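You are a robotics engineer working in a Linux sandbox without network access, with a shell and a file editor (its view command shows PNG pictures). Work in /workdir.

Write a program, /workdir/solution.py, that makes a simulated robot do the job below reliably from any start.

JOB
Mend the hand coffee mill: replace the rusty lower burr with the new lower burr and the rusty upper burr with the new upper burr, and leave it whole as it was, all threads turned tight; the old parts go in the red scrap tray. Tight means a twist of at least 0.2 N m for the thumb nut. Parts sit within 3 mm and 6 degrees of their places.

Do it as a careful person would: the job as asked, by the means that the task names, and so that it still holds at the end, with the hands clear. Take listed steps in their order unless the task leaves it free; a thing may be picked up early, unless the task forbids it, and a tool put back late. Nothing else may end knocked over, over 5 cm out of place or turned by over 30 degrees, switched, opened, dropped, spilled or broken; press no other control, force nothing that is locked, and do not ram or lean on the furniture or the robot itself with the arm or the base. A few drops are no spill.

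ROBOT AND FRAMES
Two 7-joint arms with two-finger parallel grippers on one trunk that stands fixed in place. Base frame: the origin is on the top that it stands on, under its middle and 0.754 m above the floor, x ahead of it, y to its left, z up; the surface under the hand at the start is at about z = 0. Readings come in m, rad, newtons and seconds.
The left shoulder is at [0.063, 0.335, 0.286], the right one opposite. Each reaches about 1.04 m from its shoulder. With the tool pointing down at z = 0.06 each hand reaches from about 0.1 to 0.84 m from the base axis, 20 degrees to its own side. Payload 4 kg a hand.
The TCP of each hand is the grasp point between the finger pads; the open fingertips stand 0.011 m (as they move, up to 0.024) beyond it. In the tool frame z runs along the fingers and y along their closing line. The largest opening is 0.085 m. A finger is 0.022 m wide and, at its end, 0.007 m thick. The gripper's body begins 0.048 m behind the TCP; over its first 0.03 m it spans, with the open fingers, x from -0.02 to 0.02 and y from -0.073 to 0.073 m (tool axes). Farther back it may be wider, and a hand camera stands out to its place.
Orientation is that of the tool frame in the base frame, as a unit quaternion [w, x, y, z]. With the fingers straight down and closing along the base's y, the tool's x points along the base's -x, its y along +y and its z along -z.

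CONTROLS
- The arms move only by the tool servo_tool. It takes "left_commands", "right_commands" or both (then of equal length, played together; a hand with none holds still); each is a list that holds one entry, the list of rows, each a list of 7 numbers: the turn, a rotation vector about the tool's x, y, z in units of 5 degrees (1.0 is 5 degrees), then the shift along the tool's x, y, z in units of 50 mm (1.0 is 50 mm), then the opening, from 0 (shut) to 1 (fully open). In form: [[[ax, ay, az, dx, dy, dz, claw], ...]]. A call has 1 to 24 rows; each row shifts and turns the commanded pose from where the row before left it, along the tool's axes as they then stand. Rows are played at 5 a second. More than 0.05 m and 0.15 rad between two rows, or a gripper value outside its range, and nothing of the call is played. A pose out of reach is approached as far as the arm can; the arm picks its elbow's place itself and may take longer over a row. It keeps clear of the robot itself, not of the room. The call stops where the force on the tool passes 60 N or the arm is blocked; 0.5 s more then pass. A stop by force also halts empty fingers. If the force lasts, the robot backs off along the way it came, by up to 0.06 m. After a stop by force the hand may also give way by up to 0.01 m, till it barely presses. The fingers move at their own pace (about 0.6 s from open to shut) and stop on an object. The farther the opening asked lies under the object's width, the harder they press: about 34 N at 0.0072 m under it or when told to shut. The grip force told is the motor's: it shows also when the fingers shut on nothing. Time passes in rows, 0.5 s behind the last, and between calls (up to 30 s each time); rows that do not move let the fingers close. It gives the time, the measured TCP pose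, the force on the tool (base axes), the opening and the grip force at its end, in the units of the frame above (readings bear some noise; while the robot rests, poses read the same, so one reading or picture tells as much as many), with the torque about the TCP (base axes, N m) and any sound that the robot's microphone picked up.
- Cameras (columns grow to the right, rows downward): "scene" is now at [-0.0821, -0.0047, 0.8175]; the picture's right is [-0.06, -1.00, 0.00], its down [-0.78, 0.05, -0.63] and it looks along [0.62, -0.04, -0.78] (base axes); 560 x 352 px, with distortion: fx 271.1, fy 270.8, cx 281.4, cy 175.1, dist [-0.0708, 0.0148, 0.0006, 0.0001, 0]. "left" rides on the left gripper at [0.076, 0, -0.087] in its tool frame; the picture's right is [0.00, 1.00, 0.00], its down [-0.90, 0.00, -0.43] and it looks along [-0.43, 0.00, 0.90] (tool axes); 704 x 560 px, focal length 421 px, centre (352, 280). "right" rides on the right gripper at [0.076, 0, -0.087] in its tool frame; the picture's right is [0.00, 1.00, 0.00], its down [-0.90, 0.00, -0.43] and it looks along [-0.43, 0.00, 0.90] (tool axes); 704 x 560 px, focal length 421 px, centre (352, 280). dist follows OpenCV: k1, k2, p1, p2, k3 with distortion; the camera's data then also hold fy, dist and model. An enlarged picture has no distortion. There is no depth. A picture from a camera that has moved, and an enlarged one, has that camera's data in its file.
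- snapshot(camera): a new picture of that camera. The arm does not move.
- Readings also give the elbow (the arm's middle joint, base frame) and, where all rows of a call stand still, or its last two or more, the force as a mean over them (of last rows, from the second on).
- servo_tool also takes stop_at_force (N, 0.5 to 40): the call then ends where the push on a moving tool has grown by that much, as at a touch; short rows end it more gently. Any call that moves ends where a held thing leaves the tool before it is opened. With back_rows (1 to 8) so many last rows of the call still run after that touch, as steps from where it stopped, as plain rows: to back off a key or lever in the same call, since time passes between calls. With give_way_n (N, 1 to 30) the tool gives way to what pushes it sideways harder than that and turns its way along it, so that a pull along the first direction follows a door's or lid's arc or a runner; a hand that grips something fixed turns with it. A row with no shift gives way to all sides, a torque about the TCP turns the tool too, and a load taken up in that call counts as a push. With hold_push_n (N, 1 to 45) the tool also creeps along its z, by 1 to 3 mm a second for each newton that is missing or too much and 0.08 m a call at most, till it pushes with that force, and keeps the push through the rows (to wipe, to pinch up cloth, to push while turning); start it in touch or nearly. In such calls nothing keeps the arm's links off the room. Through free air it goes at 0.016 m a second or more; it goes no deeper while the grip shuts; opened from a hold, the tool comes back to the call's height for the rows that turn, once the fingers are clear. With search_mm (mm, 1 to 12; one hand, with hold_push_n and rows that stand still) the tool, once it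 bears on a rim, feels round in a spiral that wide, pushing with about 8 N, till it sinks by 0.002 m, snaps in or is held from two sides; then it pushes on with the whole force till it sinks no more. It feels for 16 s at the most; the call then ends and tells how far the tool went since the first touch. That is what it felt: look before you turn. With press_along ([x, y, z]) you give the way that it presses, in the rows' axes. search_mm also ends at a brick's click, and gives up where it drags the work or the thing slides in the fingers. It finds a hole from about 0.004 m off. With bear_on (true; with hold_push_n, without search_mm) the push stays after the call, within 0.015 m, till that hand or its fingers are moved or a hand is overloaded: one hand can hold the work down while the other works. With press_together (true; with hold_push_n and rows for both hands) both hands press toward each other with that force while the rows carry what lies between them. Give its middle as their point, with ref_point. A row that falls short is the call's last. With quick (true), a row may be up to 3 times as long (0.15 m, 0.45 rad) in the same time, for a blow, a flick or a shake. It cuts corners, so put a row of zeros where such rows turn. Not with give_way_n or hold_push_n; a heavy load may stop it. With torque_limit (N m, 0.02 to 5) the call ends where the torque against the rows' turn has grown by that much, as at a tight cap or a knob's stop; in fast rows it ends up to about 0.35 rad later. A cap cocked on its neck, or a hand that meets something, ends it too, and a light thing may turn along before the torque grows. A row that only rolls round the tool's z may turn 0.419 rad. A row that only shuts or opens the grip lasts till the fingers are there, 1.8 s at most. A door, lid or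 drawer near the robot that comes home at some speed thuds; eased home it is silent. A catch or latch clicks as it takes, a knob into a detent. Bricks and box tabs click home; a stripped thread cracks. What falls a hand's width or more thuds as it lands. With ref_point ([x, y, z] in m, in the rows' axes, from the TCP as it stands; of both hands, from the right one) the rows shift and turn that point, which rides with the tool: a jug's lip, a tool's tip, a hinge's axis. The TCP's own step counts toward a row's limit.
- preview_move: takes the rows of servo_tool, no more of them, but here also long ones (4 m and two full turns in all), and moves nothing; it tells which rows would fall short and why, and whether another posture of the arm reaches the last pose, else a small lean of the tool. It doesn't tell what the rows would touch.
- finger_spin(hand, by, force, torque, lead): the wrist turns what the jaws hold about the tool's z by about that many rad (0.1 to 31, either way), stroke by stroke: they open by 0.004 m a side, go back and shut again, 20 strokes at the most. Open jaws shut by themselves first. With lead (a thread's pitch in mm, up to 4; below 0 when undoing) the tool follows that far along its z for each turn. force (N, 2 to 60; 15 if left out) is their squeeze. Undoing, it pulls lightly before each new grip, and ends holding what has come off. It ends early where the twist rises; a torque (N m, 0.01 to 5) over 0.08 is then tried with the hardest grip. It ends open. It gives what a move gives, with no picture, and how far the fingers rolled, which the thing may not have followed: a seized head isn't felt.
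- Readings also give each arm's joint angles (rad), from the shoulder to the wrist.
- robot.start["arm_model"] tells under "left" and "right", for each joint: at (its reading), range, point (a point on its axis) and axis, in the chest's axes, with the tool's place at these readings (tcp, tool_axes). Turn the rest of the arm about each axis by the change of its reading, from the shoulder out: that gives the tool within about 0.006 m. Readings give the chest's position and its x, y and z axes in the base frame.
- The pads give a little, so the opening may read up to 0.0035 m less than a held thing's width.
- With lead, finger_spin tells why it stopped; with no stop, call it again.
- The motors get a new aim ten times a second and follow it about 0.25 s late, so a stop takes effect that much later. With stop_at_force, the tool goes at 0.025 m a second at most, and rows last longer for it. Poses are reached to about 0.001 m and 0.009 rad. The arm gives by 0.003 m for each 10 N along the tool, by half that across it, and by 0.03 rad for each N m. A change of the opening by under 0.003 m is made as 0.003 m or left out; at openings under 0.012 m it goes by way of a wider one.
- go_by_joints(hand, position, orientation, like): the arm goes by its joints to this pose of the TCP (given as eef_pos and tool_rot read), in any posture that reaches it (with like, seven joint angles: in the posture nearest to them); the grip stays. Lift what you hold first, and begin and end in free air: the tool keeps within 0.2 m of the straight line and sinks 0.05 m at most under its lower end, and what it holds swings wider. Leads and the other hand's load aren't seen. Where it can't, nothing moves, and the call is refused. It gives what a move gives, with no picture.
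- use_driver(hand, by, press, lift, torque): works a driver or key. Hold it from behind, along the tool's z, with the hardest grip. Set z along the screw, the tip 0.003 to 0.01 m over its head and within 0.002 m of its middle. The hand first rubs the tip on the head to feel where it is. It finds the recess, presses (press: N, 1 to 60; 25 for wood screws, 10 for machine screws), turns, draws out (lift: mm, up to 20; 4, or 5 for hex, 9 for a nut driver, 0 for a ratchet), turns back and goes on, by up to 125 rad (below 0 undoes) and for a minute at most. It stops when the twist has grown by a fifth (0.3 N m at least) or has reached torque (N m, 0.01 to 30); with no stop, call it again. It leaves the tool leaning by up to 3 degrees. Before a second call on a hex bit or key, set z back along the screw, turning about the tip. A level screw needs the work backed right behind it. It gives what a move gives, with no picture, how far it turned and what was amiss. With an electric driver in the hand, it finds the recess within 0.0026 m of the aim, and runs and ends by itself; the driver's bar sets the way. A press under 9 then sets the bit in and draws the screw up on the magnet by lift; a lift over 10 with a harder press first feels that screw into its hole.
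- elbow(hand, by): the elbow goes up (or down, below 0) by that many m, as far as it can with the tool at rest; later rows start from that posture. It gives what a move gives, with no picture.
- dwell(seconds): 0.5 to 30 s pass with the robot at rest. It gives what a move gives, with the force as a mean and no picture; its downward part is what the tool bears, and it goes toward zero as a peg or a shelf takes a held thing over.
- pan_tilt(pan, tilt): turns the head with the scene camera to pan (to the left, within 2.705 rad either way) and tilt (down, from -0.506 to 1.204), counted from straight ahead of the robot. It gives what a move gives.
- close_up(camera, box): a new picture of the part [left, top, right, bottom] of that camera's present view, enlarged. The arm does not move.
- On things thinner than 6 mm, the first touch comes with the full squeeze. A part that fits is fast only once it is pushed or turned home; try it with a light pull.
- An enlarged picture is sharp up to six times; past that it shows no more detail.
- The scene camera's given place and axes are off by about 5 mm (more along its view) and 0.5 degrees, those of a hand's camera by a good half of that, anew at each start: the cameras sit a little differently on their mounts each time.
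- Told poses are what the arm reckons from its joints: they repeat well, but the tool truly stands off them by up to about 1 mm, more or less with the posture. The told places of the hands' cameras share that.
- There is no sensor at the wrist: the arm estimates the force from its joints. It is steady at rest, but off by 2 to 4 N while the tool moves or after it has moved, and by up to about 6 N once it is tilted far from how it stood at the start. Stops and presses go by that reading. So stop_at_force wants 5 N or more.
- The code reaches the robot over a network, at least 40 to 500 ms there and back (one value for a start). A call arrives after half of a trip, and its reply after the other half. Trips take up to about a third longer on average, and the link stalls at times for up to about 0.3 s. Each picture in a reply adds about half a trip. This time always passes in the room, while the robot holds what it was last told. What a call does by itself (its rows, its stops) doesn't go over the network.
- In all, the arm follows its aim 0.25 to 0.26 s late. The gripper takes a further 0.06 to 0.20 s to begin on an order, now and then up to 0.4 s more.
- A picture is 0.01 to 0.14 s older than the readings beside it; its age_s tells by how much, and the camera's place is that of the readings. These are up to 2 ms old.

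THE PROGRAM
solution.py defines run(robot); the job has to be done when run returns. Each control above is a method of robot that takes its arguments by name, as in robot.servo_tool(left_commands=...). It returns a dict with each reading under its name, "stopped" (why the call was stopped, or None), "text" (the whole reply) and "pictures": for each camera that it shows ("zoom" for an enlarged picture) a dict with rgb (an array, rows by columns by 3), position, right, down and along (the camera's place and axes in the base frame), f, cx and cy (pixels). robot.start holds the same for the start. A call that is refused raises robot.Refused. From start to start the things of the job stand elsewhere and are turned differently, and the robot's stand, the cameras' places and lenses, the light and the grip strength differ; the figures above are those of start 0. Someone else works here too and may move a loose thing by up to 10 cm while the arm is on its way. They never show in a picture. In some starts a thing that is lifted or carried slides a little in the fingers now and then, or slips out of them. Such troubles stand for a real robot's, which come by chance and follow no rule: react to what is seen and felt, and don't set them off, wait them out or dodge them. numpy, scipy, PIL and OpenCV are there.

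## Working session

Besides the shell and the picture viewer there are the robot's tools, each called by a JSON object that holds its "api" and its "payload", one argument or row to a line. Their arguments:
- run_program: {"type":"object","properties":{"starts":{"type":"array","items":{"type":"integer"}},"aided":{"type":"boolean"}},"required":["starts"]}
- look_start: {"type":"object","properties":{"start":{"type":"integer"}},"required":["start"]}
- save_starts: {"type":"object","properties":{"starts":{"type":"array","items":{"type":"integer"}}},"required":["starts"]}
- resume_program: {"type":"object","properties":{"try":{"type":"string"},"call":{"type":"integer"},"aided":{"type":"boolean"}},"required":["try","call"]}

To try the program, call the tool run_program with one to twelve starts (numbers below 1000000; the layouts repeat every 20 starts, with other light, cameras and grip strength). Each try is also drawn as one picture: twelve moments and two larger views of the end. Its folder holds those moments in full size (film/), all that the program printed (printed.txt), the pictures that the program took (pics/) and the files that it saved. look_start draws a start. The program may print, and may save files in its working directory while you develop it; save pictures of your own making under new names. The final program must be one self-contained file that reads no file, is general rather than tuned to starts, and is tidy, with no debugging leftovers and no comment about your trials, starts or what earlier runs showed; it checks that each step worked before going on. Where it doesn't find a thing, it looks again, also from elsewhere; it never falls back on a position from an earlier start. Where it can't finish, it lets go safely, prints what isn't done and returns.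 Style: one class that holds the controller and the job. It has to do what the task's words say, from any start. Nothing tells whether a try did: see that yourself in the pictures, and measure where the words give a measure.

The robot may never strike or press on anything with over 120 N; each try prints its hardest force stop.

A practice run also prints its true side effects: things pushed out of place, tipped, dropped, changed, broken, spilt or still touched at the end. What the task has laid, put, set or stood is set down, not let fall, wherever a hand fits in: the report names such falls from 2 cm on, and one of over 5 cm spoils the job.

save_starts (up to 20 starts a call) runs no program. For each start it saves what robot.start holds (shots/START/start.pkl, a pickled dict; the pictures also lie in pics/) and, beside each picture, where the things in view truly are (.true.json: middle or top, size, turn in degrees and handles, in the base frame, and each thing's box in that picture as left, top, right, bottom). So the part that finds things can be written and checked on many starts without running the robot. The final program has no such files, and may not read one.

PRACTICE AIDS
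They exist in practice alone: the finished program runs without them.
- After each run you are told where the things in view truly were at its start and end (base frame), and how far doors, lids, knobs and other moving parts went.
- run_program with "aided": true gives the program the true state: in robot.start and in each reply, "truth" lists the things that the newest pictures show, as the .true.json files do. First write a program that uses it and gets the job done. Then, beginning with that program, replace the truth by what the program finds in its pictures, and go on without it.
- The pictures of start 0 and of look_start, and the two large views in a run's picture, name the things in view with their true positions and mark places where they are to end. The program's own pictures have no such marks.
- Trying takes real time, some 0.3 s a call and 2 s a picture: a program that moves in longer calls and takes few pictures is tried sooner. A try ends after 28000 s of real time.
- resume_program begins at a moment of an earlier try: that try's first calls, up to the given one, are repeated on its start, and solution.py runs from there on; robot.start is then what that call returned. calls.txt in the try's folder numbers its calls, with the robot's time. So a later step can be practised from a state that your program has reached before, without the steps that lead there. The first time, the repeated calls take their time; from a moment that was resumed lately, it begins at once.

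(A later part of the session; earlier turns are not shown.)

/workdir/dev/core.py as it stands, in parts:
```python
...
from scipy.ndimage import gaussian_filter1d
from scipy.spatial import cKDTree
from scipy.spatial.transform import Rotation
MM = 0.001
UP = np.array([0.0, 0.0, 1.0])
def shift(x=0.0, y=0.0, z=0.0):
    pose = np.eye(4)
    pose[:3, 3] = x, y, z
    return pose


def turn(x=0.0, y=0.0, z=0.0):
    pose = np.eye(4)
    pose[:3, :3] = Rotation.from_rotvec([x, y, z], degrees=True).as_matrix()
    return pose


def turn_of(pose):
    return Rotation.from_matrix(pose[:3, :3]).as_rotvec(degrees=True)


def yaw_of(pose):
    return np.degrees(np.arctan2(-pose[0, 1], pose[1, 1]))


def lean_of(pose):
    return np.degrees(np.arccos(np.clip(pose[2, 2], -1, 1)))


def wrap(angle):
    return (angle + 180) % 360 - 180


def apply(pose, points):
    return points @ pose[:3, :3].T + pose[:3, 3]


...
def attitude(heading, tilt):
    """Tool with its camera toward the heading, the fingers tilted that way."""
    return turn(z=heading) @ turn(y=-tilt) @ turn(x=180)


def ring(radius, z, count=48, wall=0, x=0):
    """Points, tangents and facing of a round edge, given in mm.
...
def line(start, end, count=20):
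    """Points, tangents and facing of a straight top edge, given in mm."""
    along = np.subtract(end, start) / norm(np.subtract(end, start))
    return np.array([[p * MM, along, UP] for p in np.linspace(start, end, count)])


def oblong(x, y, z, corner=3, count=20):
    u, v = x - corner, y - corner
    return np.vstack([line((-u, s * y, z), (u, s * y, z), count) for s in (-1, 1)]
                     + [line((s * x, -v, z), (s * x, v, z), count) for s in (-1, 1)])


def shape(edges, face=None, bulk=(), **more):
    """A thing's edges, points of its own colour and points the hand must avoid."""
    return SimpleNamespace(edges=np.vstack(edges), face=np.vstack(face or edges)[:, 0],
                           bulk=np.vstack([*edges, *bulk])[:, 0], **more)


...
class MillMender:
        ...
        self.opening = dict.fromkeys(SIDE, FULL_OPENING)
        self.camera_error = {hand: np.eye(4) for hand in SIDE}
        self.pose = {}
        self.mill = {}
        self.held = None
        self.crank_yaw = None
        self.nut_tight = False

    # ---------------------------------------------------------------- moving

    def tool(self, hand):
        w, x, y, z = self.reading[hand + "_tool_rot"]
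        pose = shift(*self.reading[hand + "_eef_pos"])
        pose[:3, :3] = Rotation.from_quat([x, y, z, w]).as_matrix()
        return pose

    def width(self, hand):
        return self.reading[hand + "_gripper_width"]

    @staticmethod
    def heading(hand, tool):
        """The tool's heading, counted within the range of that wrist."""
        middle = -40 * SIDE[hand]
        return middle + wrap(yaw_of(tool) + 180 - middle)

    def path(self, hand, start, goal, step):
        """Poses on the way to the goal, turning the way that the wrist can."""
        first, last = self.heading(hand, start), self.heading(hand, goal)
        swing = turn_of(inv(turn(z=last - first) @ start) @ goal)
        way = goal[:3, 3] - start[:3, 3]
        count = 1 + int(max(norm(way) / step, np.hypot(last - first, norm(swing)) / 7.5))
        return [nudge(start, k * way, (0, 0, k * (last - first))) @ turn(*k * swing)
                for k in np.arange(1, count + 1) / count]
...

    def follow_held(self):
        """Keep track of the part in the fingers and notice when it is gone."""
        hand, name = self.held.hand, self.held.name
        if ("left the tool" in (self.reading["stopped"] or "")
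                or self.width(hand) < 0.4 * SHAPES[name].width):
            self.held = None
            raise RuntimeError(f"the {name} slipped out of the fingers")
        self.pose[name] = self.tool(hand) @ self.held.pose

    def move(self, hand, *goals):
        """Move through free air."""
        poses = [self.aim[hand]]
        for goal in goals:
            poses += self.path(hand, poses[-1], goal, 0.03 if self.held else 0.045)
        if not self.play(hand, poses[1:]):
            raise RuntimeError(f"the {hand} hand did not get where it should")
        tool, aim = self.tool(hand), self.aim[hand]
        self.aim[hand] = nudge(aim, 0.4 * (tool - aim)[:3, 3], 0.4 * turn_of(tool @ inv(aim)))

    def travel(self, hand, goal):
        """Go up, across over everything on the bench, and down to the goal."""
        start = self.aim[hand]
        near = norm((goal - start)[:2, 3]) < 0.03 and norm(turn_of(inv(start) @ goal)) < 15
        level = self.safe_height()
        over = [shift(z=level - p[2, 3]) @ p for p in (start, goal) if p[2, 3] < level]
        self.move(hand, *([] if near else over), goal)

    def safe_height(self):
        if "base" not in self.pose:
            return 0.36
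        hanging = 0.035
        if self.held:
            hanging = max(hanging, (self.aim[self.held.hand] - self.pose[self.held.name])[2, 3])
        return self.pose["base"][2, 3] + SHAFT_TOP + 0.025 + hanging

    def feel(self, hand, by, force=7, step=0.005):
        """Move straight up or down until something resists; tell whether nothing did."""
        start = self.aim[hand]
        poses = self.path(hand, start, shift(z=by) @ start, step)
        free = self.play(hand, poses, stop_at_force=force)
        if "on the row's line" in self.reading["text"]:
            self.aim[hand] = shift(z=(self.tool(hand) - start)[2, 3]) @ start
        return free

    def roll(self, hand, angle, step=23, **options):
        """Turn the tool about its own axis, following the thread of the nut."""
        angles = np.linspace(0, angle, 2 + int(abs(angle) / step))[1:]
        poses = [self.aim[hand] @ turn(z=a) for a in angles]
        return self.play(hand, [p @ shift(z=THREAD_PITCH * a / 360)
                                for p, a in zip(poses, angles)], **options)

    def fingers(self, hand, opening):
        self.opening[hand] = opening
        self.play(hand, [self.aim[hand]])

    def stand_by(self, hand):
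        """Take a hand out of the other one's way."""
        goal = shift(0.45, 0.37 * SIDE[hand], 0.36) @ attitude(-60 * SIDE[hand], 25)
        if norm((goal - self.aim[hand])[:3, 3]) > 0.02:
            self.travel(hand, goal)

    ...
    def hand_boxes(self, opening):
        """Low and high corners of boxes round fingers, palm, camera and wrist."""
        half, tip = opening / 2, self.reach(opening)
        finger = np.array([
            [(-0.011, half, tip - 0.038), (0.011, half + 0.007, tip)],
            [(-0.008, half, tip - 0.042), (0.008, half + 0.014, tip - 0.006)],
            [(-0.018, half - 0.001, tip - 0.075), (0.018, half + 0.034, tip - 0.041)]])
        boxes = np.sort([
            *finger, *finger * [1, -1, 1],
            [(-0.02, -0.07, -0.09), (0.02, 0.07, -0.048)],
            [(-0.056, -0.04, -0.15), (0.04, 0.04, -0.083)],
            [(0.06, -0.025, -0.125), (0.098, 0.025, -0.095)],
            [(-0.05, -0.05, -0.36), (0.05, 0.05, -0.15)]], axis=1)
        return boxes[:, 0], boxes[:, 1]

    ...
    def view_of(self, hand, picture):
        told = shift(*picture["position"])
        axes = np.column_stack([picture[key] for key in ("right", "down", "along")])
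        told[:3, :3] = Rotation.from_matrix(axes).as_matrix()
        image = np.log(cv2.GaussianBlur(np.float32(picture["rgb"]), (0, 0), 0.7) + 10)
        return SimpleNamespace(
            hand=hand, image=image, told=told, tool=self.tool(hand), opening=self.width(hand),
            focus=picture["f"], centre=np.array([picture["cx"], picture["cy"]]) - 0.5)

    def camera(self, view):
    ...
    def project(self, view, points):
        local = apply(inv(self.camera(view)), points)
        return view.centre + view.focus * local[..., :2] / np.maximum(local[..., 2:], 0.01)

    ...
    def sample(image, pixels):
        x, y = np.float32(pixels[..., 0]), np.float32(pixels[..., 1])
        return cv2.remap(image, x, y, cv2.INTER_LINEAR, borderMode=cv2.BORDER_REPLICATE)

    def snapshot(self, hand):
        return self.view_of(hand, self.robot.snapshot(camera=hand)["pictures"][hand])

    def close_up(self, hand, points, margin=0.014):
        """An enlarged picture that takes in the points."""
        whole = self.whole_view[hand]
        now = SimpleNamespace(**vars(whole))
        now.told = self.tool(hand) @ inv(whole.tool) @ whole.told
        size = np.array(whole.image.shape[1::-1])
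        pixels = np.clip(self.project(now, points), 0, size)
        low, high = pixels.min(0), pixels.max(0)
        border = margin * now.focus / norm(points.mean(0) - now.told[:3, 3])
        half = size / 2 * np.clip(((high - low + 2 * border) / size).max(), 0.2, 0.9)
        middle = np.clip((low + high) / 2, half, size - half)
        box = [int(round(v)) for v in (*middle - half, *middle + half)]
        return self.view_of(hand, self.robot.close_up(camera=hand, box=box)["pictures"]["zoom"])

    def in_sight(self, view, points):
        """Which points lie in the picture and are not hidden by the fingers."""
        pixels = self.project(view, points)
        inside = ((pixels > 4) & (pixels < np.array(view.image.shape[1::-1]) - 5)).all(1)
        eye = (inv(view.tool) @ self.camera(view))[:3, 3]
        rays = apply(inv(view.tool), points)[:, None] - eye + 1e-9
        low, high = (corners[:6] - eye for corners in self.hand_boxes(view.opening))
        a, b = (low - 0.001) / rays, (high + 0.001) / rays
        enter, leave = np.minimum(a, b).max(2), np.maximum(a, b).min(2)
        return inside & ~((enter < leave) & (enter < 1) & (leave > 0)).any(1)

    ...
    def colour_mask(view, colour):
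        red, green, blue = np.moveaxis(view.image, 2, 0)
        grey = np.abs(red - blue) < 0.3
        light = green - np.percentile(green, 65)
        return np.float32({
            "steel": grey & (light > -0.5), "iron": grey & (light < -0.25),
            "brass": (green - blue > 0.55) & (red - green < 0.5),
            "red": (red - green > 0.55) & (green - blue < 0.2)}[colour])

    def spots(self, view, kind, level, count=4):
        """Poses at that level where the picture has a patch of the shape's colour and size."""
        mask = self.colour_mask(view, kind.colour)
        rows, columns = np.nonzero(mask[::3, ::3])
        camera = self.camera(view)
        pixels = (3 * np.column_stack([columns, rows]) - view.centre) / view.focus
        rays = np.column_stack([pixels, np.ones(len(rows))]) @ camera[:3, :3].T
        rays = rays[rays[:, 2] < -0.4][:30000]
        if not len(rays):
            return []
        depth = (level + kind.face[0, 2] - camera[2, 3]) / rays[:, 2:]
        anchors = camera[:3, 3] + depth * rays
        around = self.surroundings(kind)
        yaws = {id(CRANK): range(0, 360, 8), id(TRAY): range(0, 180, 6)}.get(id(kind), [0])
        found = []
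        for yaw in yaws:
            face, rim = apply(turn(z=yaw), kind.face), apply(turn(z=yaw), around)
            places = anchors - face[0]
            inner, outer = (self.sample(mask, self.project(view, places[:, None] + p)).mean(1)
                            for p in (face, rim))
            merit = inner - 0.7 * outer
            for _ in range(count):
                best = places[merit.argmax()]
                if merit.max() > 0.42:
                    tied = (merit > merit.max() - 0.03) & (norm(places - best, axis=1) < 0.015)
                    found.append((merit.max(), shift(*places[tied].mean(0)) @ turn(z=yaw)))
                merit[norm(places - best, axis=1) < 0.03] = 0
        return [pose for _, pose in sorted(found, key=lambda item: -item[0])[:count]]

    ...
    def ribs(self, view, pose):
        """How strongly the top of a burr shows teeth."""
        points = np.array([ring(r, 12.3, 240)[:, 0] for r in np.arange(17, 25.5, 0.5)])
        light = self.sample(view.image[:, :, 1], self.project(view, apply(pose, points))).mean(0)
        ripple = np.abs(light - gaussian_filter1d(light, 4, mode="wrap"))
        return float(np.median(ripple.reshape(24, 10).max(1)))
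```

```bash
cd /workdir; cp dev/core.py dev/core_old.py; python3 - <<'E'
s=open('dev/core.py').read()
a=s.index('def shape(edges'); b=s.index('    # ---------------------------------------------------------------- moving')
head='''def shape(edges, face=None, bulk=(), sag=0, tilt=0, tcp=(0, 0, 0), yaws=(0,), **more):
    """A thing's edges, points of its own colour and points the hand must avoid."""
    sagging = turn(y=-sag)[:3, :3].T
    return SimpleNamespace(
        edges=np.vstack(edges) @ sagging, face=np.vstack(face or edges)[:, 0] @ sagging,
        bulk=np.vstack([*edges, *bulk])[:, 0] @ sagging, sag=sag, tilt=tilt, yaws=yaws,
        grip=shift(*np.multiply(tcp, MM)) @ attitude(0, tilt), **more)


def rusty(burr):
    return SimpleNamespace(**{**vars(burr), "colour": "rust"})


# seat: height of a part's foot over the mill's foot; foot: radius it stands on;
# tilt, tcp, width, opening: how it is gripped; aside: how far from the mill it waits.
LOWER_BURR = shape(
    [ring(27.9, 12.3, 72), ring(28, 0, wall=1), ring(5.5, 12, 32), ring(5.5, 0, 16, -1)],
    [ring(23, 12, 16), ring(13, 12, 8)], colour="steel", seat=0.104, foot=0.027,
    tilt=50, tcp=(-6.5, 0, 23), width=0.055, opening=0.074, aside=0.17)
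UPPER_BURR = shape(
    [ring(28, 12, 72), ring(28, 1, wall=1), ring(13, 22, 24), ring(5.5, 22, 32)],
    [ring(23, 12, 16), ring(10, 22, 8)], colour="steel", seat=0.117, foot=0.027,
    tilt=50, tcp=(-6.5, 0, 23), width=0.055, opening=0.074, aside=0.17)
HOUSING = shape(
    [ring(27, 70), ring(20.7, 70), ring(39, 44), ring(39, 0, wall=1)],
    [ring(34, 48, 16), ring(24, 70, 8)], colour="iron", seat=0.092, foot=0.039,
    tilt=50, tcp=(-6.5, 0, 76.5), width=0.054, opening=0.076, aside=0.28)
HOPPER = shape(
    [ring(44.9, 54, 72), ring(41.9, 54, 72), ring(44.9, 38, 24, 1)],
    [ring(42, 54, 16), ring(30, 54, 8)], colour="brass", seat=0.152, foot=0.02,
    tcp=(0, -42.8, 65), width=0.0045, opening=0.016, aside=0.15)
CRANK = shape(
    [ring(9, 14, 32), ring(4.35, 14, 32), ring(9, 0, 32, 1), ring(13, 39, 24, x=-83),
     line((-10, 7, 11.5), (-68, 7, 11.5), 40), line((-10, -7, 11.5), (-68, -7, 11.5), 40)],
    [ring(6.5, 14, 8), line((-14, 0, 12), (-60, 0, 12), 10)], [ring(13, 44, 12, x=-83)],
    colour="iron", seat=0.212, foot=0.009, sag=2, yaws=range(0, 360, 8),
    tcp=(-21, 0, 26.5), width=0.014, opening=0.036, aside=0.28)
NUT = shape(
    [ring(14.1, 16.5, 64), ring(14.2, 4, 64, 1)], [ring(11, 17, 12), ring(5, 18, 6)],
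    colour="brass", seat=0.226, foot=0.0075,
    tcp=(0, 0, 27.5), width=0.028, opening=0.042, aside=0.11)
TRAY = shape(
    [oblong(75, 45, 26, 14), oblong(72, 42, 26, 12)], [oblong(69, 39, 26, count=6)],
    colour="red", foot=0.045, yaws=range(0, 180, 6))
BASE = shape(
    [ring(49.8, 92, 64), oblong(62.5, 62.5, 88)], [ring(44, 92, 24)],
    [oblong(78, 78, 12), line((0, 0, 100), (0, 0, 238))],
    colour="iron", seat=0.0, yaws=range(0, 90, 10))
BOARD = shape([oblong(120, 340, 0, count=60)])

SHAPES = {
    "base": BASE, "rusty lower burr": rusty(LOWER_BURR), "rusty upper burr": rusty(UPPER_BURR),
    "housing": HOUSING, "hopper": HOPPER, "crank": CRANK, "thumb nut": NUT,
    "new lower burr": LOWER_BURR, "new upper burr": UPPER_BURR, "tray": TRAY}
MILL = list(SHAPES)[:7]

STEPS = [
    ("right", "thumb nut", "bench"), ("right", "crank", "bench"),
    ("left", "hopper", "bench"), ("left", "housing", "bench"),
    ("left", "rusty upper burr", "tray"), ("left", "rusty lower burr", "tray"),
    ("right", "new lower burr", "mill"), ("right", "new upper burr", "mill"),
    ("left", "housing", "mill"), ("left", "hopper", "mill"),
    ("right", "crank", "mill"), ("right", "thumb nut", "mill")]

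SIDE = {"left": 1, "right": -1}
OTHER = {"left": "right", "right": "left"}
HEADING = {"left": -90, "right": 70}
FULL_OPENING = 0.085
BOARD_TOP = 0.012
BOARD_HALF = np.array([0.12, 0.34])
TRAY_FLOOR = 0.004
SHAFT_SHOULDER = 0.224
SHAFT_TOP = 0.25
THREAD_PITCH = 0.00125
THREAD_LENGTH = 0.005
STROKE = (-110, 190)
TIGHT = 0.4
ATTEMPTS = 7


class MillMender:
    def __init__(self, robot):
        self.robot = robot
        self.reading = robot.start
        self.held = None
        self.aim = {hand: self.tool(hand) for hand in SIDE}
        self.opening = dict.fromkeys(SIDE, FULL_OPENING)
        self.first_view = {hand: self.view_of(hand, robot.start["pictures"][hand]) for hand in SIDE}
        self.camera_error = {hand: np.eye(4) for hand in SIDE}
        self.place = {name: "mill" if name in MILL else "bench" for name in SHAPES}
        self.pose = {name: shift(z=BOARD_TOP + SHAPES[name].seat) for name in MILL}
        self.board = None
        self.crank_yaw = None
        self.nut_gap = 0.0

'''
s=s[:a]+head+s[b:]
def rep(old,new):
    global s
    assert s.count(old)==1,old
    s=s.replace(old,new)
def between(x,y,new):
    global s
    i=s.index(x); j=s.index(y,i); s=s[:i]+new+s[j:]
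between('    def follow_held','    def move(','''    def follow_held(self):
        """Keep track of the part in the fingers and notice when it is gone."""
        hand, name = self.held.hand, self.held.name
        self.pose[name] = self.tool(hand) @ self.held.pose
        if ("left the tool" in (self.reading["stopped"] or "")
                or self.width(hand) < 0.4 * SHAPES[name].width):
            self.note_release()
            raise RuntimeError(f"the {name} slipped out of the fingers")

''')
between('    def safe_height','    def roll(','''    def safe_height(self):
        hanging = 0.035
        if self.held:
            hanging = max(hanging, (self.aim[self.held.hand] - self.pose[self.held.name])[2, 3])
        return SHAFT_TOP + 0.025 + hanging

    def feel(self, hand, by, ledges=(), force=7):
        """Move straight up or down until something resists; tell whether nothing did.

        The hand slows down at the ledges, the distances where a touch is likely.
        """
        start, gone, poses = self.aim[hand], 0.0, []
        while not poses or gone < abs(by):
            slow = any(abs(gone - abs(ledge)) < 0.008 for ledge in ledges)
            gone = min(abs(by), gone + (0.0015 if slow else 0.005))
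            poses.append(shift(z=np.sign(by) * gone) @ start)
        free = self.play(hand, poses, stop_at_force=force)
        if "on the row's line" in self.reading["text"]:
            self.aim[hand] = shift(z=(self.tool(hand) - start)[2, 3]) @ start
        return free

''')
between('    def roll(','    def fingers','''    def roll(self, hand, angle, pitch=0.0, **options):
        """Turn the tool about its own axis, following a thread of that pitch."""
        angles = np.linspace(0, angle, 2 + int(abs(angle) / 23))[1:]
        poses = [self.aim[hand] @ turn(z=a) @ shift(z=pitch * a / 360) for a in angles]
        return self.play(hand, poses, **options)

''')
between('    @staticmethod\n    def reach','        finger = np','''    @staticmethod
    def hand_boxes(opening):
        """Low and high corners of boxes round fingers, palm, camera and wrist."""
        half = opening / 2
        tip = np.sqrt(0.0571 ** 2 - (half - 0.0055) ** 2) - 0.0328
''')
rep('''            focus=picture["f"], centre=np.array([picture["cx"], picture["cy"]]) - 0.5)
''','''            focus=picture["f"], centre=np.array([picture["cx"], picture["cy"]]) - 0.5,
            load=self.bulk(self.held.name) if self.held else None)
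''')
between('    def close_up','        size = np','''    def camera_mount(self, hand):
        return inv(self.first_view[hand].tool) @ self.first_view[hand].told

    def viewpoint(self, hand, target, heading, tilt, distance):
        """The tool pose from which the camera looks at the target."""
        tool = attitude(heading, tilt)
        return shift(*target - apply(tool @ self.camera_mount(hand), distance * UP)) @ tool

    def close_up(self, hand, points, margin=0.014):
        """An enlarged picture that takes in the points."""
        now = SimpleNamespace(**vars(self.first_view[hand]))
        now.told = self.tool(hand) @ self.camera_mount(hand)
''')
rep('np.array(whole.image.shape[1::-1])','np.array(now.image.shape[1::-1])')
rep('''are not hidden by the fingers."""''','''are not hidden by the fingers or their load."""''')
rep('''        eye = (inv(view.tool) @''','''        if view.load is not None:
            inside &= Delaunay(self.project(view, view.load)).find_simplex(pixels) < 0
        eye = (inv(view.tool) @''')
rep('import cKDTree','import Delaunay, cKDTree')
rep('''            "red": (red''','''            "rust": (red - green > 0.27) & (np.abs(green - blue - 0.4) < 0.17) & (light < -0.2),
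            "red": (red''')
rep('''        yaws = {id(CRANK): range(0, 360, 8), id(TRAY): range(0, 180, 6)}.get(id(kind), [0])
''','')
rep('for yaw in yaws:','for yaw in kind.yaws:')
s+='''
    def coloured(self, view, kind, pose):
        """The share of a shape's visible face that has its colour."""
        face = apply(pose, kind.face)
        pixels = self.project(view, face[self.in_sight(view, face)])
        mask = self.colour_mask(view, kind.colour)
        return self.sample(mask, pixels[None]).mean() if len(pixels) else 0.0

    # ------------------------------------------------------ where things are

    def bulk(self, name):
        return apply(self.pose[name], SHAPES[name].bulk)

    def things_at(self, place):
        return [name for name in self.pose if self.place[name] == place]

    def landmark(self):
        """The part by which the mill is best measured as it now stands."""
        return next(name for name in ("hopper", "housing", "base") if self.place[name] == "mill")

    def seat(self, name):
        """Where a part sits on the mill."""
        height = SHAPES[name].seat + (self.nut_gap if name == "thumb nut" else 0)
        return shift(*self.pose["base"][:3, 3] + height * UP)

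    def beyond_board(self, points, inset=0.0):
        """Level vectors from the board's edge, moved inward by the inset, out to the points."""
        local = apply(inv(self.board), points)[..., :2]
        half = BOARD_HALF - inset
        return (local - np.clip(local, -half, half)) @ self.board[:2, :2].T

    def over_tray(self, name, pose):
        if name == "tray" or "tray" not in self.pose:
            return False
        return (np.abs((inv(self.pose["tray"]) @ pose)[:2, 3]) < (0.056, 0.026)).all()

    def resting_poses(self, name, guess):
        """How a thing can lie about there: on the board, beside it or leaning on its edge."""
        spot, upright = shift(*guess[:2, 3]), turn(z=yaw_of(guess))
        if self.over_tray(name, guess):
            return [shift(z=self.pose["tray"][2, 3] + TRAY_FLOOR) @ spot @ upright]
        doubt, foot, poses = 0.01, SHAPES[name].foot, []
        out = self.beyond_board(guess[:3, 3], doubt)
        gap = norm(out) - doubt
        if gap < doubt:
            poses.append(shift(z=BOARD_TOP))
        if gap > foot - doubt:
            poses.append(shift())
        if -doubt < gap < foot + doubt:
            lean = np.arctan(BOARD_TOP / (0.95 * foot + np.clip(gap, 0, foot)))
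            axis = np.cross(UP, [*out / norm(out), 0])
            poses.append(shift(z=foot * np.sin(lean)) @ turn(*np.degrees(lean) * axis))
        return [spot @ pose @ upright for pose in poses]

    def note(self, name, pose, place):
        """Record a measured pose. What sits on the mill or in the tray moves with it."""
        self.place[name] = place
        if place == "mill":
            axis = (self.pose["base"] if name in ("crank", "thumb nut") else pose)[:2, 3].copy()
            self.pose[name] = self.seat(name) @ turn(z=yaw_of(pose))
            for part in self.things_at("mill"):
                self.pose[part][:2, 3] = axis
            return
        for part in self.things_at(name):
            self.pose[part] = shift(*(pose - self.pose[name])[:3, 3]) @ self.pose[part]
        self.pose[name] = pose
        if self.over_tray(name, pose):
            self.place[name] = "tray"

    def note_release(self):
        """The held part now lies under where it left the fingers."""
        name, self.held = self.held.name, None
        pose = self.pose[name]
        if norm((pose - self.seat(name))[:2, 3]) < 0.008:
            self.note(name, self.seat(name) @ turn(z=yaw_of(pose)), "mill")
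        else:
            self.note(name, self.resting_poses(name, pose)[0], "bench")

    # --------------------------------------------------------------- finding

    def recognise(self, hand, name, guess, place):
        """Take a close look at the guessed pose and note the thing if it is about there."""
        kind = SHAPES[name]
        view = self.close_up(hand, apply(guess, kind.edges[:, 0]))
        poses = [guess] if place == "mill" else self.resting_poses(name, guess)
        spin = 4.0 if len(kind.yaws) > 1 else 0.0
        fits = [self.fit([view], kind, p, 0.007, self.height_doubt, 0.2 + lean_of(p) / 8, spin)
                for p in poses]
        pose, support = max(fits, key=lambda fit: fit[1])
        if support < 0.45 or (place == "bench" and self.coloured(view, kind, pose) < 0.4):
            return False
        if name.startswith("new") and place == "bench":
            if (self.ribs(view, pose) > 0.012) != (kind is LOWER_BURR):
                return False
        self.note(name, pose, "mill" if place == "mill" else "bench")
        return True

    def pick_out(self, view, name, within=np.inf):
        """Find a thing in a picture of the bench, among the patches that are nothing else."""
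        kind = SHAPES[name]
        place = "mill" if name == self.landmark() else "bench"
        level = BOARD_TOP + (kind.seat if place == "mill" else 0)
        for guess in self.spots(view, kind, level):
            near = norm((guess - self.pose.get(name, guess))[:2, 3]) < within
            if near and self.recognise(view.hand, name, guess, place):
                return True
        return False

    def review(self, view):
        """Catch up with loose things in the picture that are no longer where they were."""
        for name in self.things_at("bench"):
            kind, pose = SHAPES[name], self.pose[name]
            visible = self.in_sight(view, apply(pose, kind.face)).mean() > 0.6
            if visible and self.coloured(view, kind, pose) < 0.5:
                self.pick_out(view, name, within=0.14)

    def search(self, hand, *names):
        """Look down on the bench from one place after another till one of the things shows."""
        for x, y, heading in ((0.45, 0.12, 0), (0.5, 0.42, -90), (0.5, 0.1, -90), (0.62, 0.2, 0)):
            target = np.array([x, y * SIDE[hand], 0])
            self.travel(hand, self.viewpoint(hand, target, heading * SIDE[hand], 25, 0.52))
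            view = self.snapshot(hand)
            if any(self.pick_out(view, name) for name in names):
                return view
        raise RuntimeError(f"the {names[0]} is nowhere to be seen")

    def find(self, hand, name, lookout):
        """Measure a thing from the lookout, which moves with it; search if it is not there."""
        for _ in range(4):
            if name in self.pose:
                before = self.pose[name].copy()
                self.travel(hand, lookout())
                if self.recognise(hand, name, before, self.place[name]):
                    if norm((self.pose[name] - before)[:3, 3]) < 0.008:
                        return
                    continue
                if self.pick_out(self.snapshot(hand), name):
                    continue
            self.search(hand, name, *([self.landmark()] if self.place[name] == "mill" else []))
        raise RuntimeError(f"the {name} could not be measured")

    def calibrate(self, hand, attitudes):
        """Learn how the camera sits on the hand by measuring the hopper from several sides."""
        slopes, places = [], []
        for heading, tilt in attitudes:
            self.find(hand, "hopper", lambda: self.viewpoint(
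                hand, self.bulk("hopper").mean(0), heading, tilt, 0.24))
            view = self.last_view
            pose, _ = self.fit([view], HOPPER, self.pose["hopper"], rise=0.01)
            rim = apply(pose, HOPPER.face).mean(0)
            axes, ray = view.told[:3, :3], apply(inv(view.told), rim)
            slopes.append(np.column_stack([
                -axes, axes @ np.cross(np.eye(3), np.radians(ray)), np.eye(3)[:, :2]]))
            places.append(rim - (BOARD_TOP + HOPPER.seat + HOPPER.face[0, 2]) * UP)
        doubt = np.array([0.003] * 3 + [0.3] * 3 + [10.0] * 2)
        system = np.vstack([*slopes, np.diag(0.0005 / doubt)])
        error = np.linalg.lstsq(system, np.concatenate([*places, np.zeros(8)]), rcond=None)[0]
        self.camera_error[hand] = shift(*error[:3]) @ turn(*error[3:6])
        self.note("hopper", shift(*error[6:]), "mill")

    def best_turned(self, views, kind, pose, yaws, slide):
        """The best fit of a shape whose yaw is not known."""
        fits = [self.fit(views, kind, pose @ turn(z=yaw), slide, spin=5.0) for yaw in yaws]
        pose, support = max(fits, key=lambda fit: fit[1])
        if support < 0.25:
            raise RuntimeError("the mill and its board could not be made out")
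        return pose

    def survey(self):
        """Find the mill, calibrate both cameras on it, and find all else on the bench."""
        views = []
        self.height_doubt = 0.005
        for hand, attitudes in (
                ("left", ((20, 50), (-90, 50), (-90, 0), (60, 0))),
                ("right", ((70, 50), (-30, 50), (-80, 0), (40, 0), (160, 0)))):
            self.stand_by(OTHER[hand])
            views.append(self.search(hand, "hopper"))
            self.calibrate(hand, attitudes)
        self.height_doubt = 0.0008
        self.pose["base"] = self.seat("base") @ turn(
            z=yaw_of(self.best_turned(views, BASE, self.seat("base"), BASE.yaws, 0.006)))
        self.board = self.best_turned(views, BOARD, self.pose["base"], (0, 90), 0.03)
        crank = self.best_turned(views, CRANK, self.seat("crank"), CRANK.yaws, 0.003)
        self.note("crank", crank, "mill")
        self.find("right", "crank", lambda: self.viewpoint(
            "right", self.bulk("crank").mean(0), HEADING["right"], 25, 0.22))
        self.crank_yaw = yaw_of(self.pose["crank"])
        for name in ("new lower burr", "new upper burr"):
            self.search("right", name)

    # -------------------------------------------------------------- planning

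    def obstacles(self, name):
        """Points of all other things, and a fence round the unseen space before the trunk."""
        near = apply(self.board, BOARD.bulk)[:, 0].min() - 0.08
        y, z = np.meshgrid(np.arange(-0.26, 0.27, 0.04), np.arange(0, 0.29, 0.04))
        fence = np.column_stack([np.full(y.size, near), y.ravel(), z.ravel()])
        return np.vstack([fence, *(self.bulk(other) for other in self.pose if other != name)])

    def clearance(self, tool, opening, obstacles):
        """Room round the hand; less than none where it would dip into board or table."""
        low, high = self.hand_boxes(opening)
        local = apply(inv(tool), obstacles)[:, None]
        room = norm(np.maximum(np.maximum(low - local, local - high), 0), axis=2).min()
        grid = np.stack(np.meshgrid(*[np.linspace(0, 1, 4)] * 3), -1).reshape(-1, 1, 3)
        points = apply(tool, low + grid * (high - low))
        ground = BOARD_TOP * (norm(self.beyond_board(points), axis=-1) < 0.003)
        return min(room, 0.015) + 3 * min((points[..., 2] - ground).min(), 0)

    def best_grip(self, hand, name):
        """The tool pose that takes a part, from the side where the hand has most room."""
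        kind, pose = SHAPES[name], self.pose[name]
        if kind is CRANK:
            return pose @ kind.grip
        pose = pose @ turn(z=-yaw_of(pose))
        if self.place[name] != "bench":
            return pose @ turn(z=HEADING[hand]) @ kind.grip
        obstacles = self.obstacles(name)

        def merit(heading):
            room = self.clearance(pose @ turn(z=heading) @ kind.grip, kind.opening, obstacles)
            return room - 0.00002 * abs(heading - HEADING[hand])
        return pose @ turn(z=max(range(-110, 111, 5), key=merit)) @ kind.grip

    def hover(self, hand, name):
        """The pose over a part from which it is measured and then taken."""
        grip = self.best_grip(hand, name)
        lowest = self.safe_height() if self.place[name] == "mill" else 0
        return shift(z=max(0.06, lowest - grip[2, 3])) @ grip

    def destination(self, hand, name, goal):
        """The pose in which a part is to be put down."""
        kind = SHAPES[name]
        upright = turn(z=self.crank_yaw if kind is CRANK else HEADING[hand])
        if goal == "mill":
            return self.seat(name) @ upright @ turn(y=kind.sag)
        if goal == "tray":
            tray = self.pose["tray"]
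            tray = tray @ turn(z=180 * (abs(wrap(yaw_of(tray) - HEADING[hand])) > 90))
            taken = sum((inv(tray) @ self.pose[part])[0, 3] for part in self.things_at("tray"))
            return tray @ shift(-0.034 if taken > 0 else 0.034, 0, TRAY_FLOOR + 0.006) @ turn(y=13)
        obstacles = self.obstacles(name)
        plan = cKDTree(obstacles[:, :2])
        wish = self.pose["base"][:3, 3] + (-0.1, kind.aside * SIDE[hand], 0)

        def merit(pose):
            outline = apply(pose, kind.bulk)
            return (min(plan.query(outline[:, :2])[0].min(), 0.022)
                    + self.clearance(pose @ kind.grip, kind.opening, obstacles[::3])
                    - 2 * norm(self.beyond_board(outline, 0.008), axis=1).max()
                    - 0.05 * norm(pose[:3, 3] - wish))
        spots = [shift(*wish + (x, y, 0)) @ upright
                 for x in np.arange(-0.02, 0.21, 0.02) for y in np.arange(-0.16, 0.17, 0.02)]
        filled = [Delaunay(self.bulk(other)[:, :2]) for other in self.pose if other != name]
        return max((spot for spot in spots
                    if all(area.find_simplex(spot[:2, 3]) < 0 for area in filled)), key=merit)

    def carrying(self, pose):
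        """The tool pose that brings the held part into that pose."""
        return pose @ inv(self.held.pose)

    def stand_off(self, pose):
        """The pose from which the camera sees a destination past the held part."""
        back = 0.15 if SHAPES[self.held.name].tilt else 0.04
        tool = self.carrying(pose @ shift(-back))
        return shift(z=self.safe_height() - tool[2, 3]) @ tool

    # -------------------------------------------------------------- handling

    def close_in(self, hand, name):
        """Bring the open fingers down round a part."""
        grip = self.best_grip(hand, name)
        drop = (self.hover(hand, name) - grip)[2, 3] - 0.015
        self.travel(hand, shift(z=drop) @ grip)
        self.feel(hand, (grip - self.aim[hand])[2, 3], [drop - 0.008])
        if (self.tool(hand) - grip)[2, 3] > 0.004:
            raise RuntimeError(f"the fingers met something above the {name}")

    def grip(self, hand, name):
        self.fingers(hand, 0.0)
        if abs(self.width(hand) - SHAPES[name].width) > 0.003:
            raise RuntimeError(f"the fingers did not close on the {name}")

    def take(self, hand, name):
        on_mill = self.place[name] == "mill"
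        self.close_in(hand, name)
        if on_mill and name == "thumb nut":
            self.unscrew(hand)
        else:
            self.grip(hand, name)
        self.held = SimpleNamespace(hand=hand, name=name, pose=inv(SHAPES[name].grip))
        self.place[name] = "hand"
        self.follow_held()
        self.lift(hand)

    def lift(self, hand):
        """Raise the held part off the bench, or up and off the shaft."""
        name = self.held.name
        on_shaft = norm((self.pose[name] - self.seat(name))[:2, 3]) < 0.015
        rise = SHAFT_TOP + 0.008 - self.pose[name][2, 3] if on_shaft else 0.03
        if rise > 0 and not self.feel(hand, rise, force=16):
            self.let_go(hand)
            raise RuntimeError(f"the {name} caught on something")

    def let_go(self, hand, room=None):
        kind = SHAPES[self.held.name]
        self.note_release()
        self.fingers(hand, kind.opening if room is None else self.width(hand) + room)

    def measure_hold(self, hand):
        """See how the part really sits in the fingers."""
        name = self.held.name
        view = self.close_up(hand, self.bulk(name))
        view.load = None
        for slide, lean in ((0.002, 1.5), (0.008, 10.0)):
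            pose, support = self.fit([view], SHAPES[name], self.pose[name], slide, slide / 2, lean)
            if support > 0.55:
                self.held.pose = inv(view.tool) @ pose
                self.pose[name] = pose
                return

    def lower(self, hand, level, ledges=()):
        """Lower the held part until it bears; tell whether it got down to the level."""
        name = self.held.name
        height = self.pose[name][2, 3]
        self.feel(hand, level - 0.003 - height, [z - height for z in (level, *ledges)], force=6)
        return self.pose[name][2, 3] < level + 0.004

    def set_down(self, hand, pose, room=None):
        self.travel(hand, shift(z=0.05) @ self.carrying(pose))
        if not self.lower(hand, pose[2, 3]):
            raise RuntimeError(f"something is in the way of the {self.held.name}")
        self.let_go(hand, room)
        self.move(hand, shift(z=0.04) @ self.aim[hand])

    def thread_on(self, hand, pose):
        """Lower the held part over the shaft onto its seat, feeling for the way where it catches."""
        self.travel(hand, shift(z=SHAFT_TOP + 0.012 - pose[2, 3]) @ self.carrying(pose))
        for _ in range(4):
            if self.lower(hand, pose[2, 3], (SHAFT_TOP, SHAFT_SHOULDER, pose[2, 3] + 0.008)):
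                self.let_go(hand)
                return
            down = self.aim[hand][:3, :3].T @ -UP
            self.play(hand, [self.aim[hand]] * 3,
                      hold_push_n=6, search_mm=4, press_along=down.tolist())
            self.aim[hand] = self.tool(hand)
        raise RuntimeError(f"the {self.held.name} did not go onto its seat")

    def put(self, hand, name, goal):
        def lookout():
            return self.stand_off(self.destination(hand, name, goal))
        if goal == "bench":
            self.travel(hand, lookout())
            self.review(self.snapshot(hand))
        else:
            self.find(hand, "tray" if goal == "tray" else self.landmark(), lookout)
        self.measure_hold(hand)
        pose = self.destination(hand, name, goal)
        if goal == "mill":
            self.thread_on(hand, pose)
        else:
            self.set_down(hand, pose, room=0.005 if goal == "tray" else None)

    # --------------------------------------------------------- the thumb nut

    def stroke(self, hand, start, end, **options):
        """Take a new grip on the nut at one heading and turn it to the other."""
        self.fingers(hand, NUT.opening)
        self.roll(hand, self.heading(hand, self.aim[hand]) - start)
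        self.grip(hand, "thumb nut")
        free = self.roll(hand, start - end, THREAD_PITCH, **options)
        self.nut_gap += THREAD_PITCH * (self.heading(hand, self.tool(hand)) - start) / 360
        self.nut_gap = float(np.clip(self.nut_gap, 0, THREAD_LENGTH))
        return free

    def unscrew(self, hand):
        """Undo the nut until a light pull lifts it."""
        for _ in range(12):
            self.stroke(hand, *STROKE)
            before = self.aim[hand]
            if self.nut_gap == THREAD_LENGTH:
                if self.feel(hand, 0.006, [0.003]):
                    return
                self.move(hand, before)
        raise RuntimeError("the thumb nut does not come off")

    def twist(self, hand):
        """Wind up the wrist against the nut; give the twist that the nut bore."""
        for _ in range(8):
            self.roll(hand, 1.5)
            loaded = self.robot.dwell(seconds=0.5)[hand + "_wrist_torque"][2]
            if loaded < -1.5 * TIGHT:
                break
        self.aim[hand] = self.aim[hand] @ turn(z=turn_of(inv(self.aim[hand]) @ self.tool(hand))[2])
        self.fingers(hand, NUT.opening)
        return self.robot.dwell(seconds=0.5)[hand + "_wrist_torque"][2] - loaded

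    def tighten(self, hand):
        """Screw the nut down its thread and turn it tight."""
        self.close_in(hand, "thumb nut")
        for _ in range(12):
            if not self.stroke(hand, *STROKE[::-1], torque_limit=0.3) and self.twist(hand) > TIGHT:
                return
        raise RuntimeError("the thumb nut does not get tight")

    # --------------------------------------------------------------- the job

    def in_place(self, name, goal):
        askew = name == "crank" and abs(wrap(yaw_of(self.pose[name]) - self.crank_yaw)) > 3
        return self.place[name] == goal and not (askew and goal == "mill")

    def back_off(self, hand):
        """After a mishap, take the hand straight up from whatever it was doing."""
        if self.held:
            self.lift(hand)
            return
        if self.opening[hand] == 0 and self.width(hand) > 0.002:
            self.fingers(hand, self.width(hand) + 0.01)
        self.feel(hand, 0.04, force=16)

    def bring(self, hand, name, goal):
        """Get a part to the mill, the tray or the bench, and see that it is there."""
        self.stand_by(OTHER[hand])
        if hand == "left" and "tray" not in self.pose:
            self.search(hand, "tray")
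        trouble = None
        for _ in range(ATTEMPTS):
            try:
                if trouble:
                    trouble = None
                    self.back_off(hand)
                if not self.held:
                    self.opening[hand] = SHAPES[name].opening
                    self.find(hand, name, lambda: self.hover(hand, name))
                    if self.in_place(name, goal):
                        return
                    self.take(hand, name)
                self.put(hand, name, goal)
            except RuntimeError as error:
                trouble = error
                print(f"Trying again: {error}.")
        raise RuntimeError(f"the {name} could not be brought to the {goal}")

    def mend(self):
        self.survey()
        for step in STEPS:
            self.bring(*step)
        self.tighten("right")
        self.stand_by("right")


def run(robot):
    MillMender(robot).mend()
'''
rep('''        return self.view_of(hand, self.robot.close_up(camera=hand, box=box)["pictures"]["zoom"])
''','''        picture = self.robot.close_up(camera=hand, box=box)["pictures"]["zoom"]
        self.last_view = self.view_of(hand, picture)
        return self.last_view
''')
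open('dev/core.py','w').write(s)
E
cat > dev/tail.py <<'E'


# ======================= development logging =======================
import time as _time, traceback as _tb, pickle as _pk, sys as _sys
np.set_printoptions(precision=1, suppress=True, linewidth=250)


class Proxy:
    def __init__(s, r):
        s.r, s.start, s.Refused, s.n, s.truth, s.t0 = r, r.start, r.Refused, 0, {}, _time.time()

    def __getattr__(s, k):
        def call(**kw):
            o = getattr(s.r, k)(**kw); s.n += 1
            if k in ("snapshot", "close_up"):
                s.truth = {t["name"]: t for t in o.get("truth") or []}
            if k == "dwell":
                print(f"  [{s.n}] dwell F", o["right_contact_force"], "T", o["right_wrist_torque"])
            return o
        return call


TRUE = {"base": "coffee mill base", "housing": "burr housing", "hopper": "bean hopper", "crank": "mill crank", "tray": "red scrap tray"}


def P(p):
    return f"{p[:3, 3] * 1000} lean {lean_of(p):.1f} yaw {yaw_of(p):.1f}"


class Dev(MillMender):
    def true(s, name):
        t = s.robot.truth.get(TRUE.get(name, name)) or next((v for k, v in s.robot.truth.items() if name in k), None)
        return f" TRUE {t.get('centre')} {t.get('foot_top_z')} yaw {t.get('yaw')} tilt {t.get('tilt')}" if t else ""

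    def play(s, hand, poses, **o):
        try:
            return super().play(hand, poses, **o)
        finally:
            l, t = s.reading, s.tool(hand)
            f = _sys._getframe(1)
            print(f"  [{s.robot.n}] t{l.get('time')} rt{int(_time.time() - s.robot.t0)} {hand[0]} {f.f_back.f_code.co_name}.{f.f_code.co_name}", t[:3, 3] * 1000, f"h{s.heading(hand, t):.1f}", "e", (t - poses[-1])[:3, 3] * 1000,
                  turn_of(t @ inv(poses[-1])), "F", l[hand + "_contact_force"], "Tz", l[hand + "_wrist_torque"][2], "w", l[hand + "_gripper_width"], "j", np.array(l[hand + "_joint angles"]), "el", np.array(l[hand + "_elbow"]) * 100,
                  [x[:150] for x in l["text"].split("\n") if not x.startswith(("left_", "right_", "chest", "head", "time", "left j", "right j"))] or "")

    def view_of(s, hand, picture):
        v = super().view_of(hand, picture)
        v.n = s.robot.n
        VIEWS[v.n] = {k: x for k, x in vars(v).items() if k != "image"}
        VIEWS[v.n]["truth"] = s.robot.truth
        return v

    def fit(s, views, kind, guess, *a, **k):
        pose, sup = super().fit(views, kind, guess, *a, **k)
        name = next((n for n, x in SHAPES.items() if x is kind), "board")
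        FITS.append(([v.n for v in views], name, guess.copy(), a, k, pose.copy(), sup, dict(s.camera_error), views[0].load is None))
        if len(views) == 1:
            extra = f" col {s.coloured(views[0], kind, pose):.2f}" + (f" ribs {s.ribs(views[0], pose):.4f}" if "burr" in name else "")
            print(f" FIT [{views[0].n}] {name} sup {sup:.2f}{extra} {P(pose)} moved {(pose - guess)[:3, 3] * 1000}" + s.true(name))
        return pose, sup

    def best_turned(s, views, kind, *a):
        n = len(FITS); p = super().best_turned(views, kind, *a)
        print(" TURNED", FITS[-1][1], P(p), sorted({(round(f[6], 2), round(yaw_of(f[5]))) for f in FITS[n:]})[::-1][:5])
        return p

    def calibrate(s, hand, *a):
        super().calibrate(hand, *a)
        e = s.camera_error[hand]
        print("CALIB", hand, e[:3, 3] * 1000, np.round(turn_of(e), 2).tolist(), "mill", P(s.pose["base"]), s.true("hopper"))

    def bring(s, *a):
        print("STEP", a, "call", s.robot.n, "cpu", round(_time.process_time()))
        STATES[s.robot.n] = _pk.dumps({k: v for k, v in vars(s).items() if k not in ("robot", "reading", "first_view", "last_view")})
        return super().bring(*a)


VIEWS, FITS, STATES = {}, [], {}


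def run(robot):
    m = Dev(Proxy(robot))
    try:
        MODE
    except Exception:
        print("ABORT", _tb.format_exc())
    _pk.dump((VIEWS, FITS, STATES), open("log.pkl", "wb"))
E
cat > dev/mk.sh <<'E'
#!/bin/bash
# mk.sh 'statement'
cd /workdir; python3 - "$1" <<'X'
import sys
open('solution.py','w').write(open('dev/core.py').read()+open('dev/tail.py').read().replace('MODE',sys.argv[1]))
X
python3 -m py_compile solution.py; python3 -m pyflakes dev/core.py 2>/dev/null
E
chmod +x dev/mk.sh; dev/mk.sh 'm.survey(); m.stand_by("right"); m.search("left","tray")'; wc -l dev/core.py
```

```text
945 dev/core.py
```

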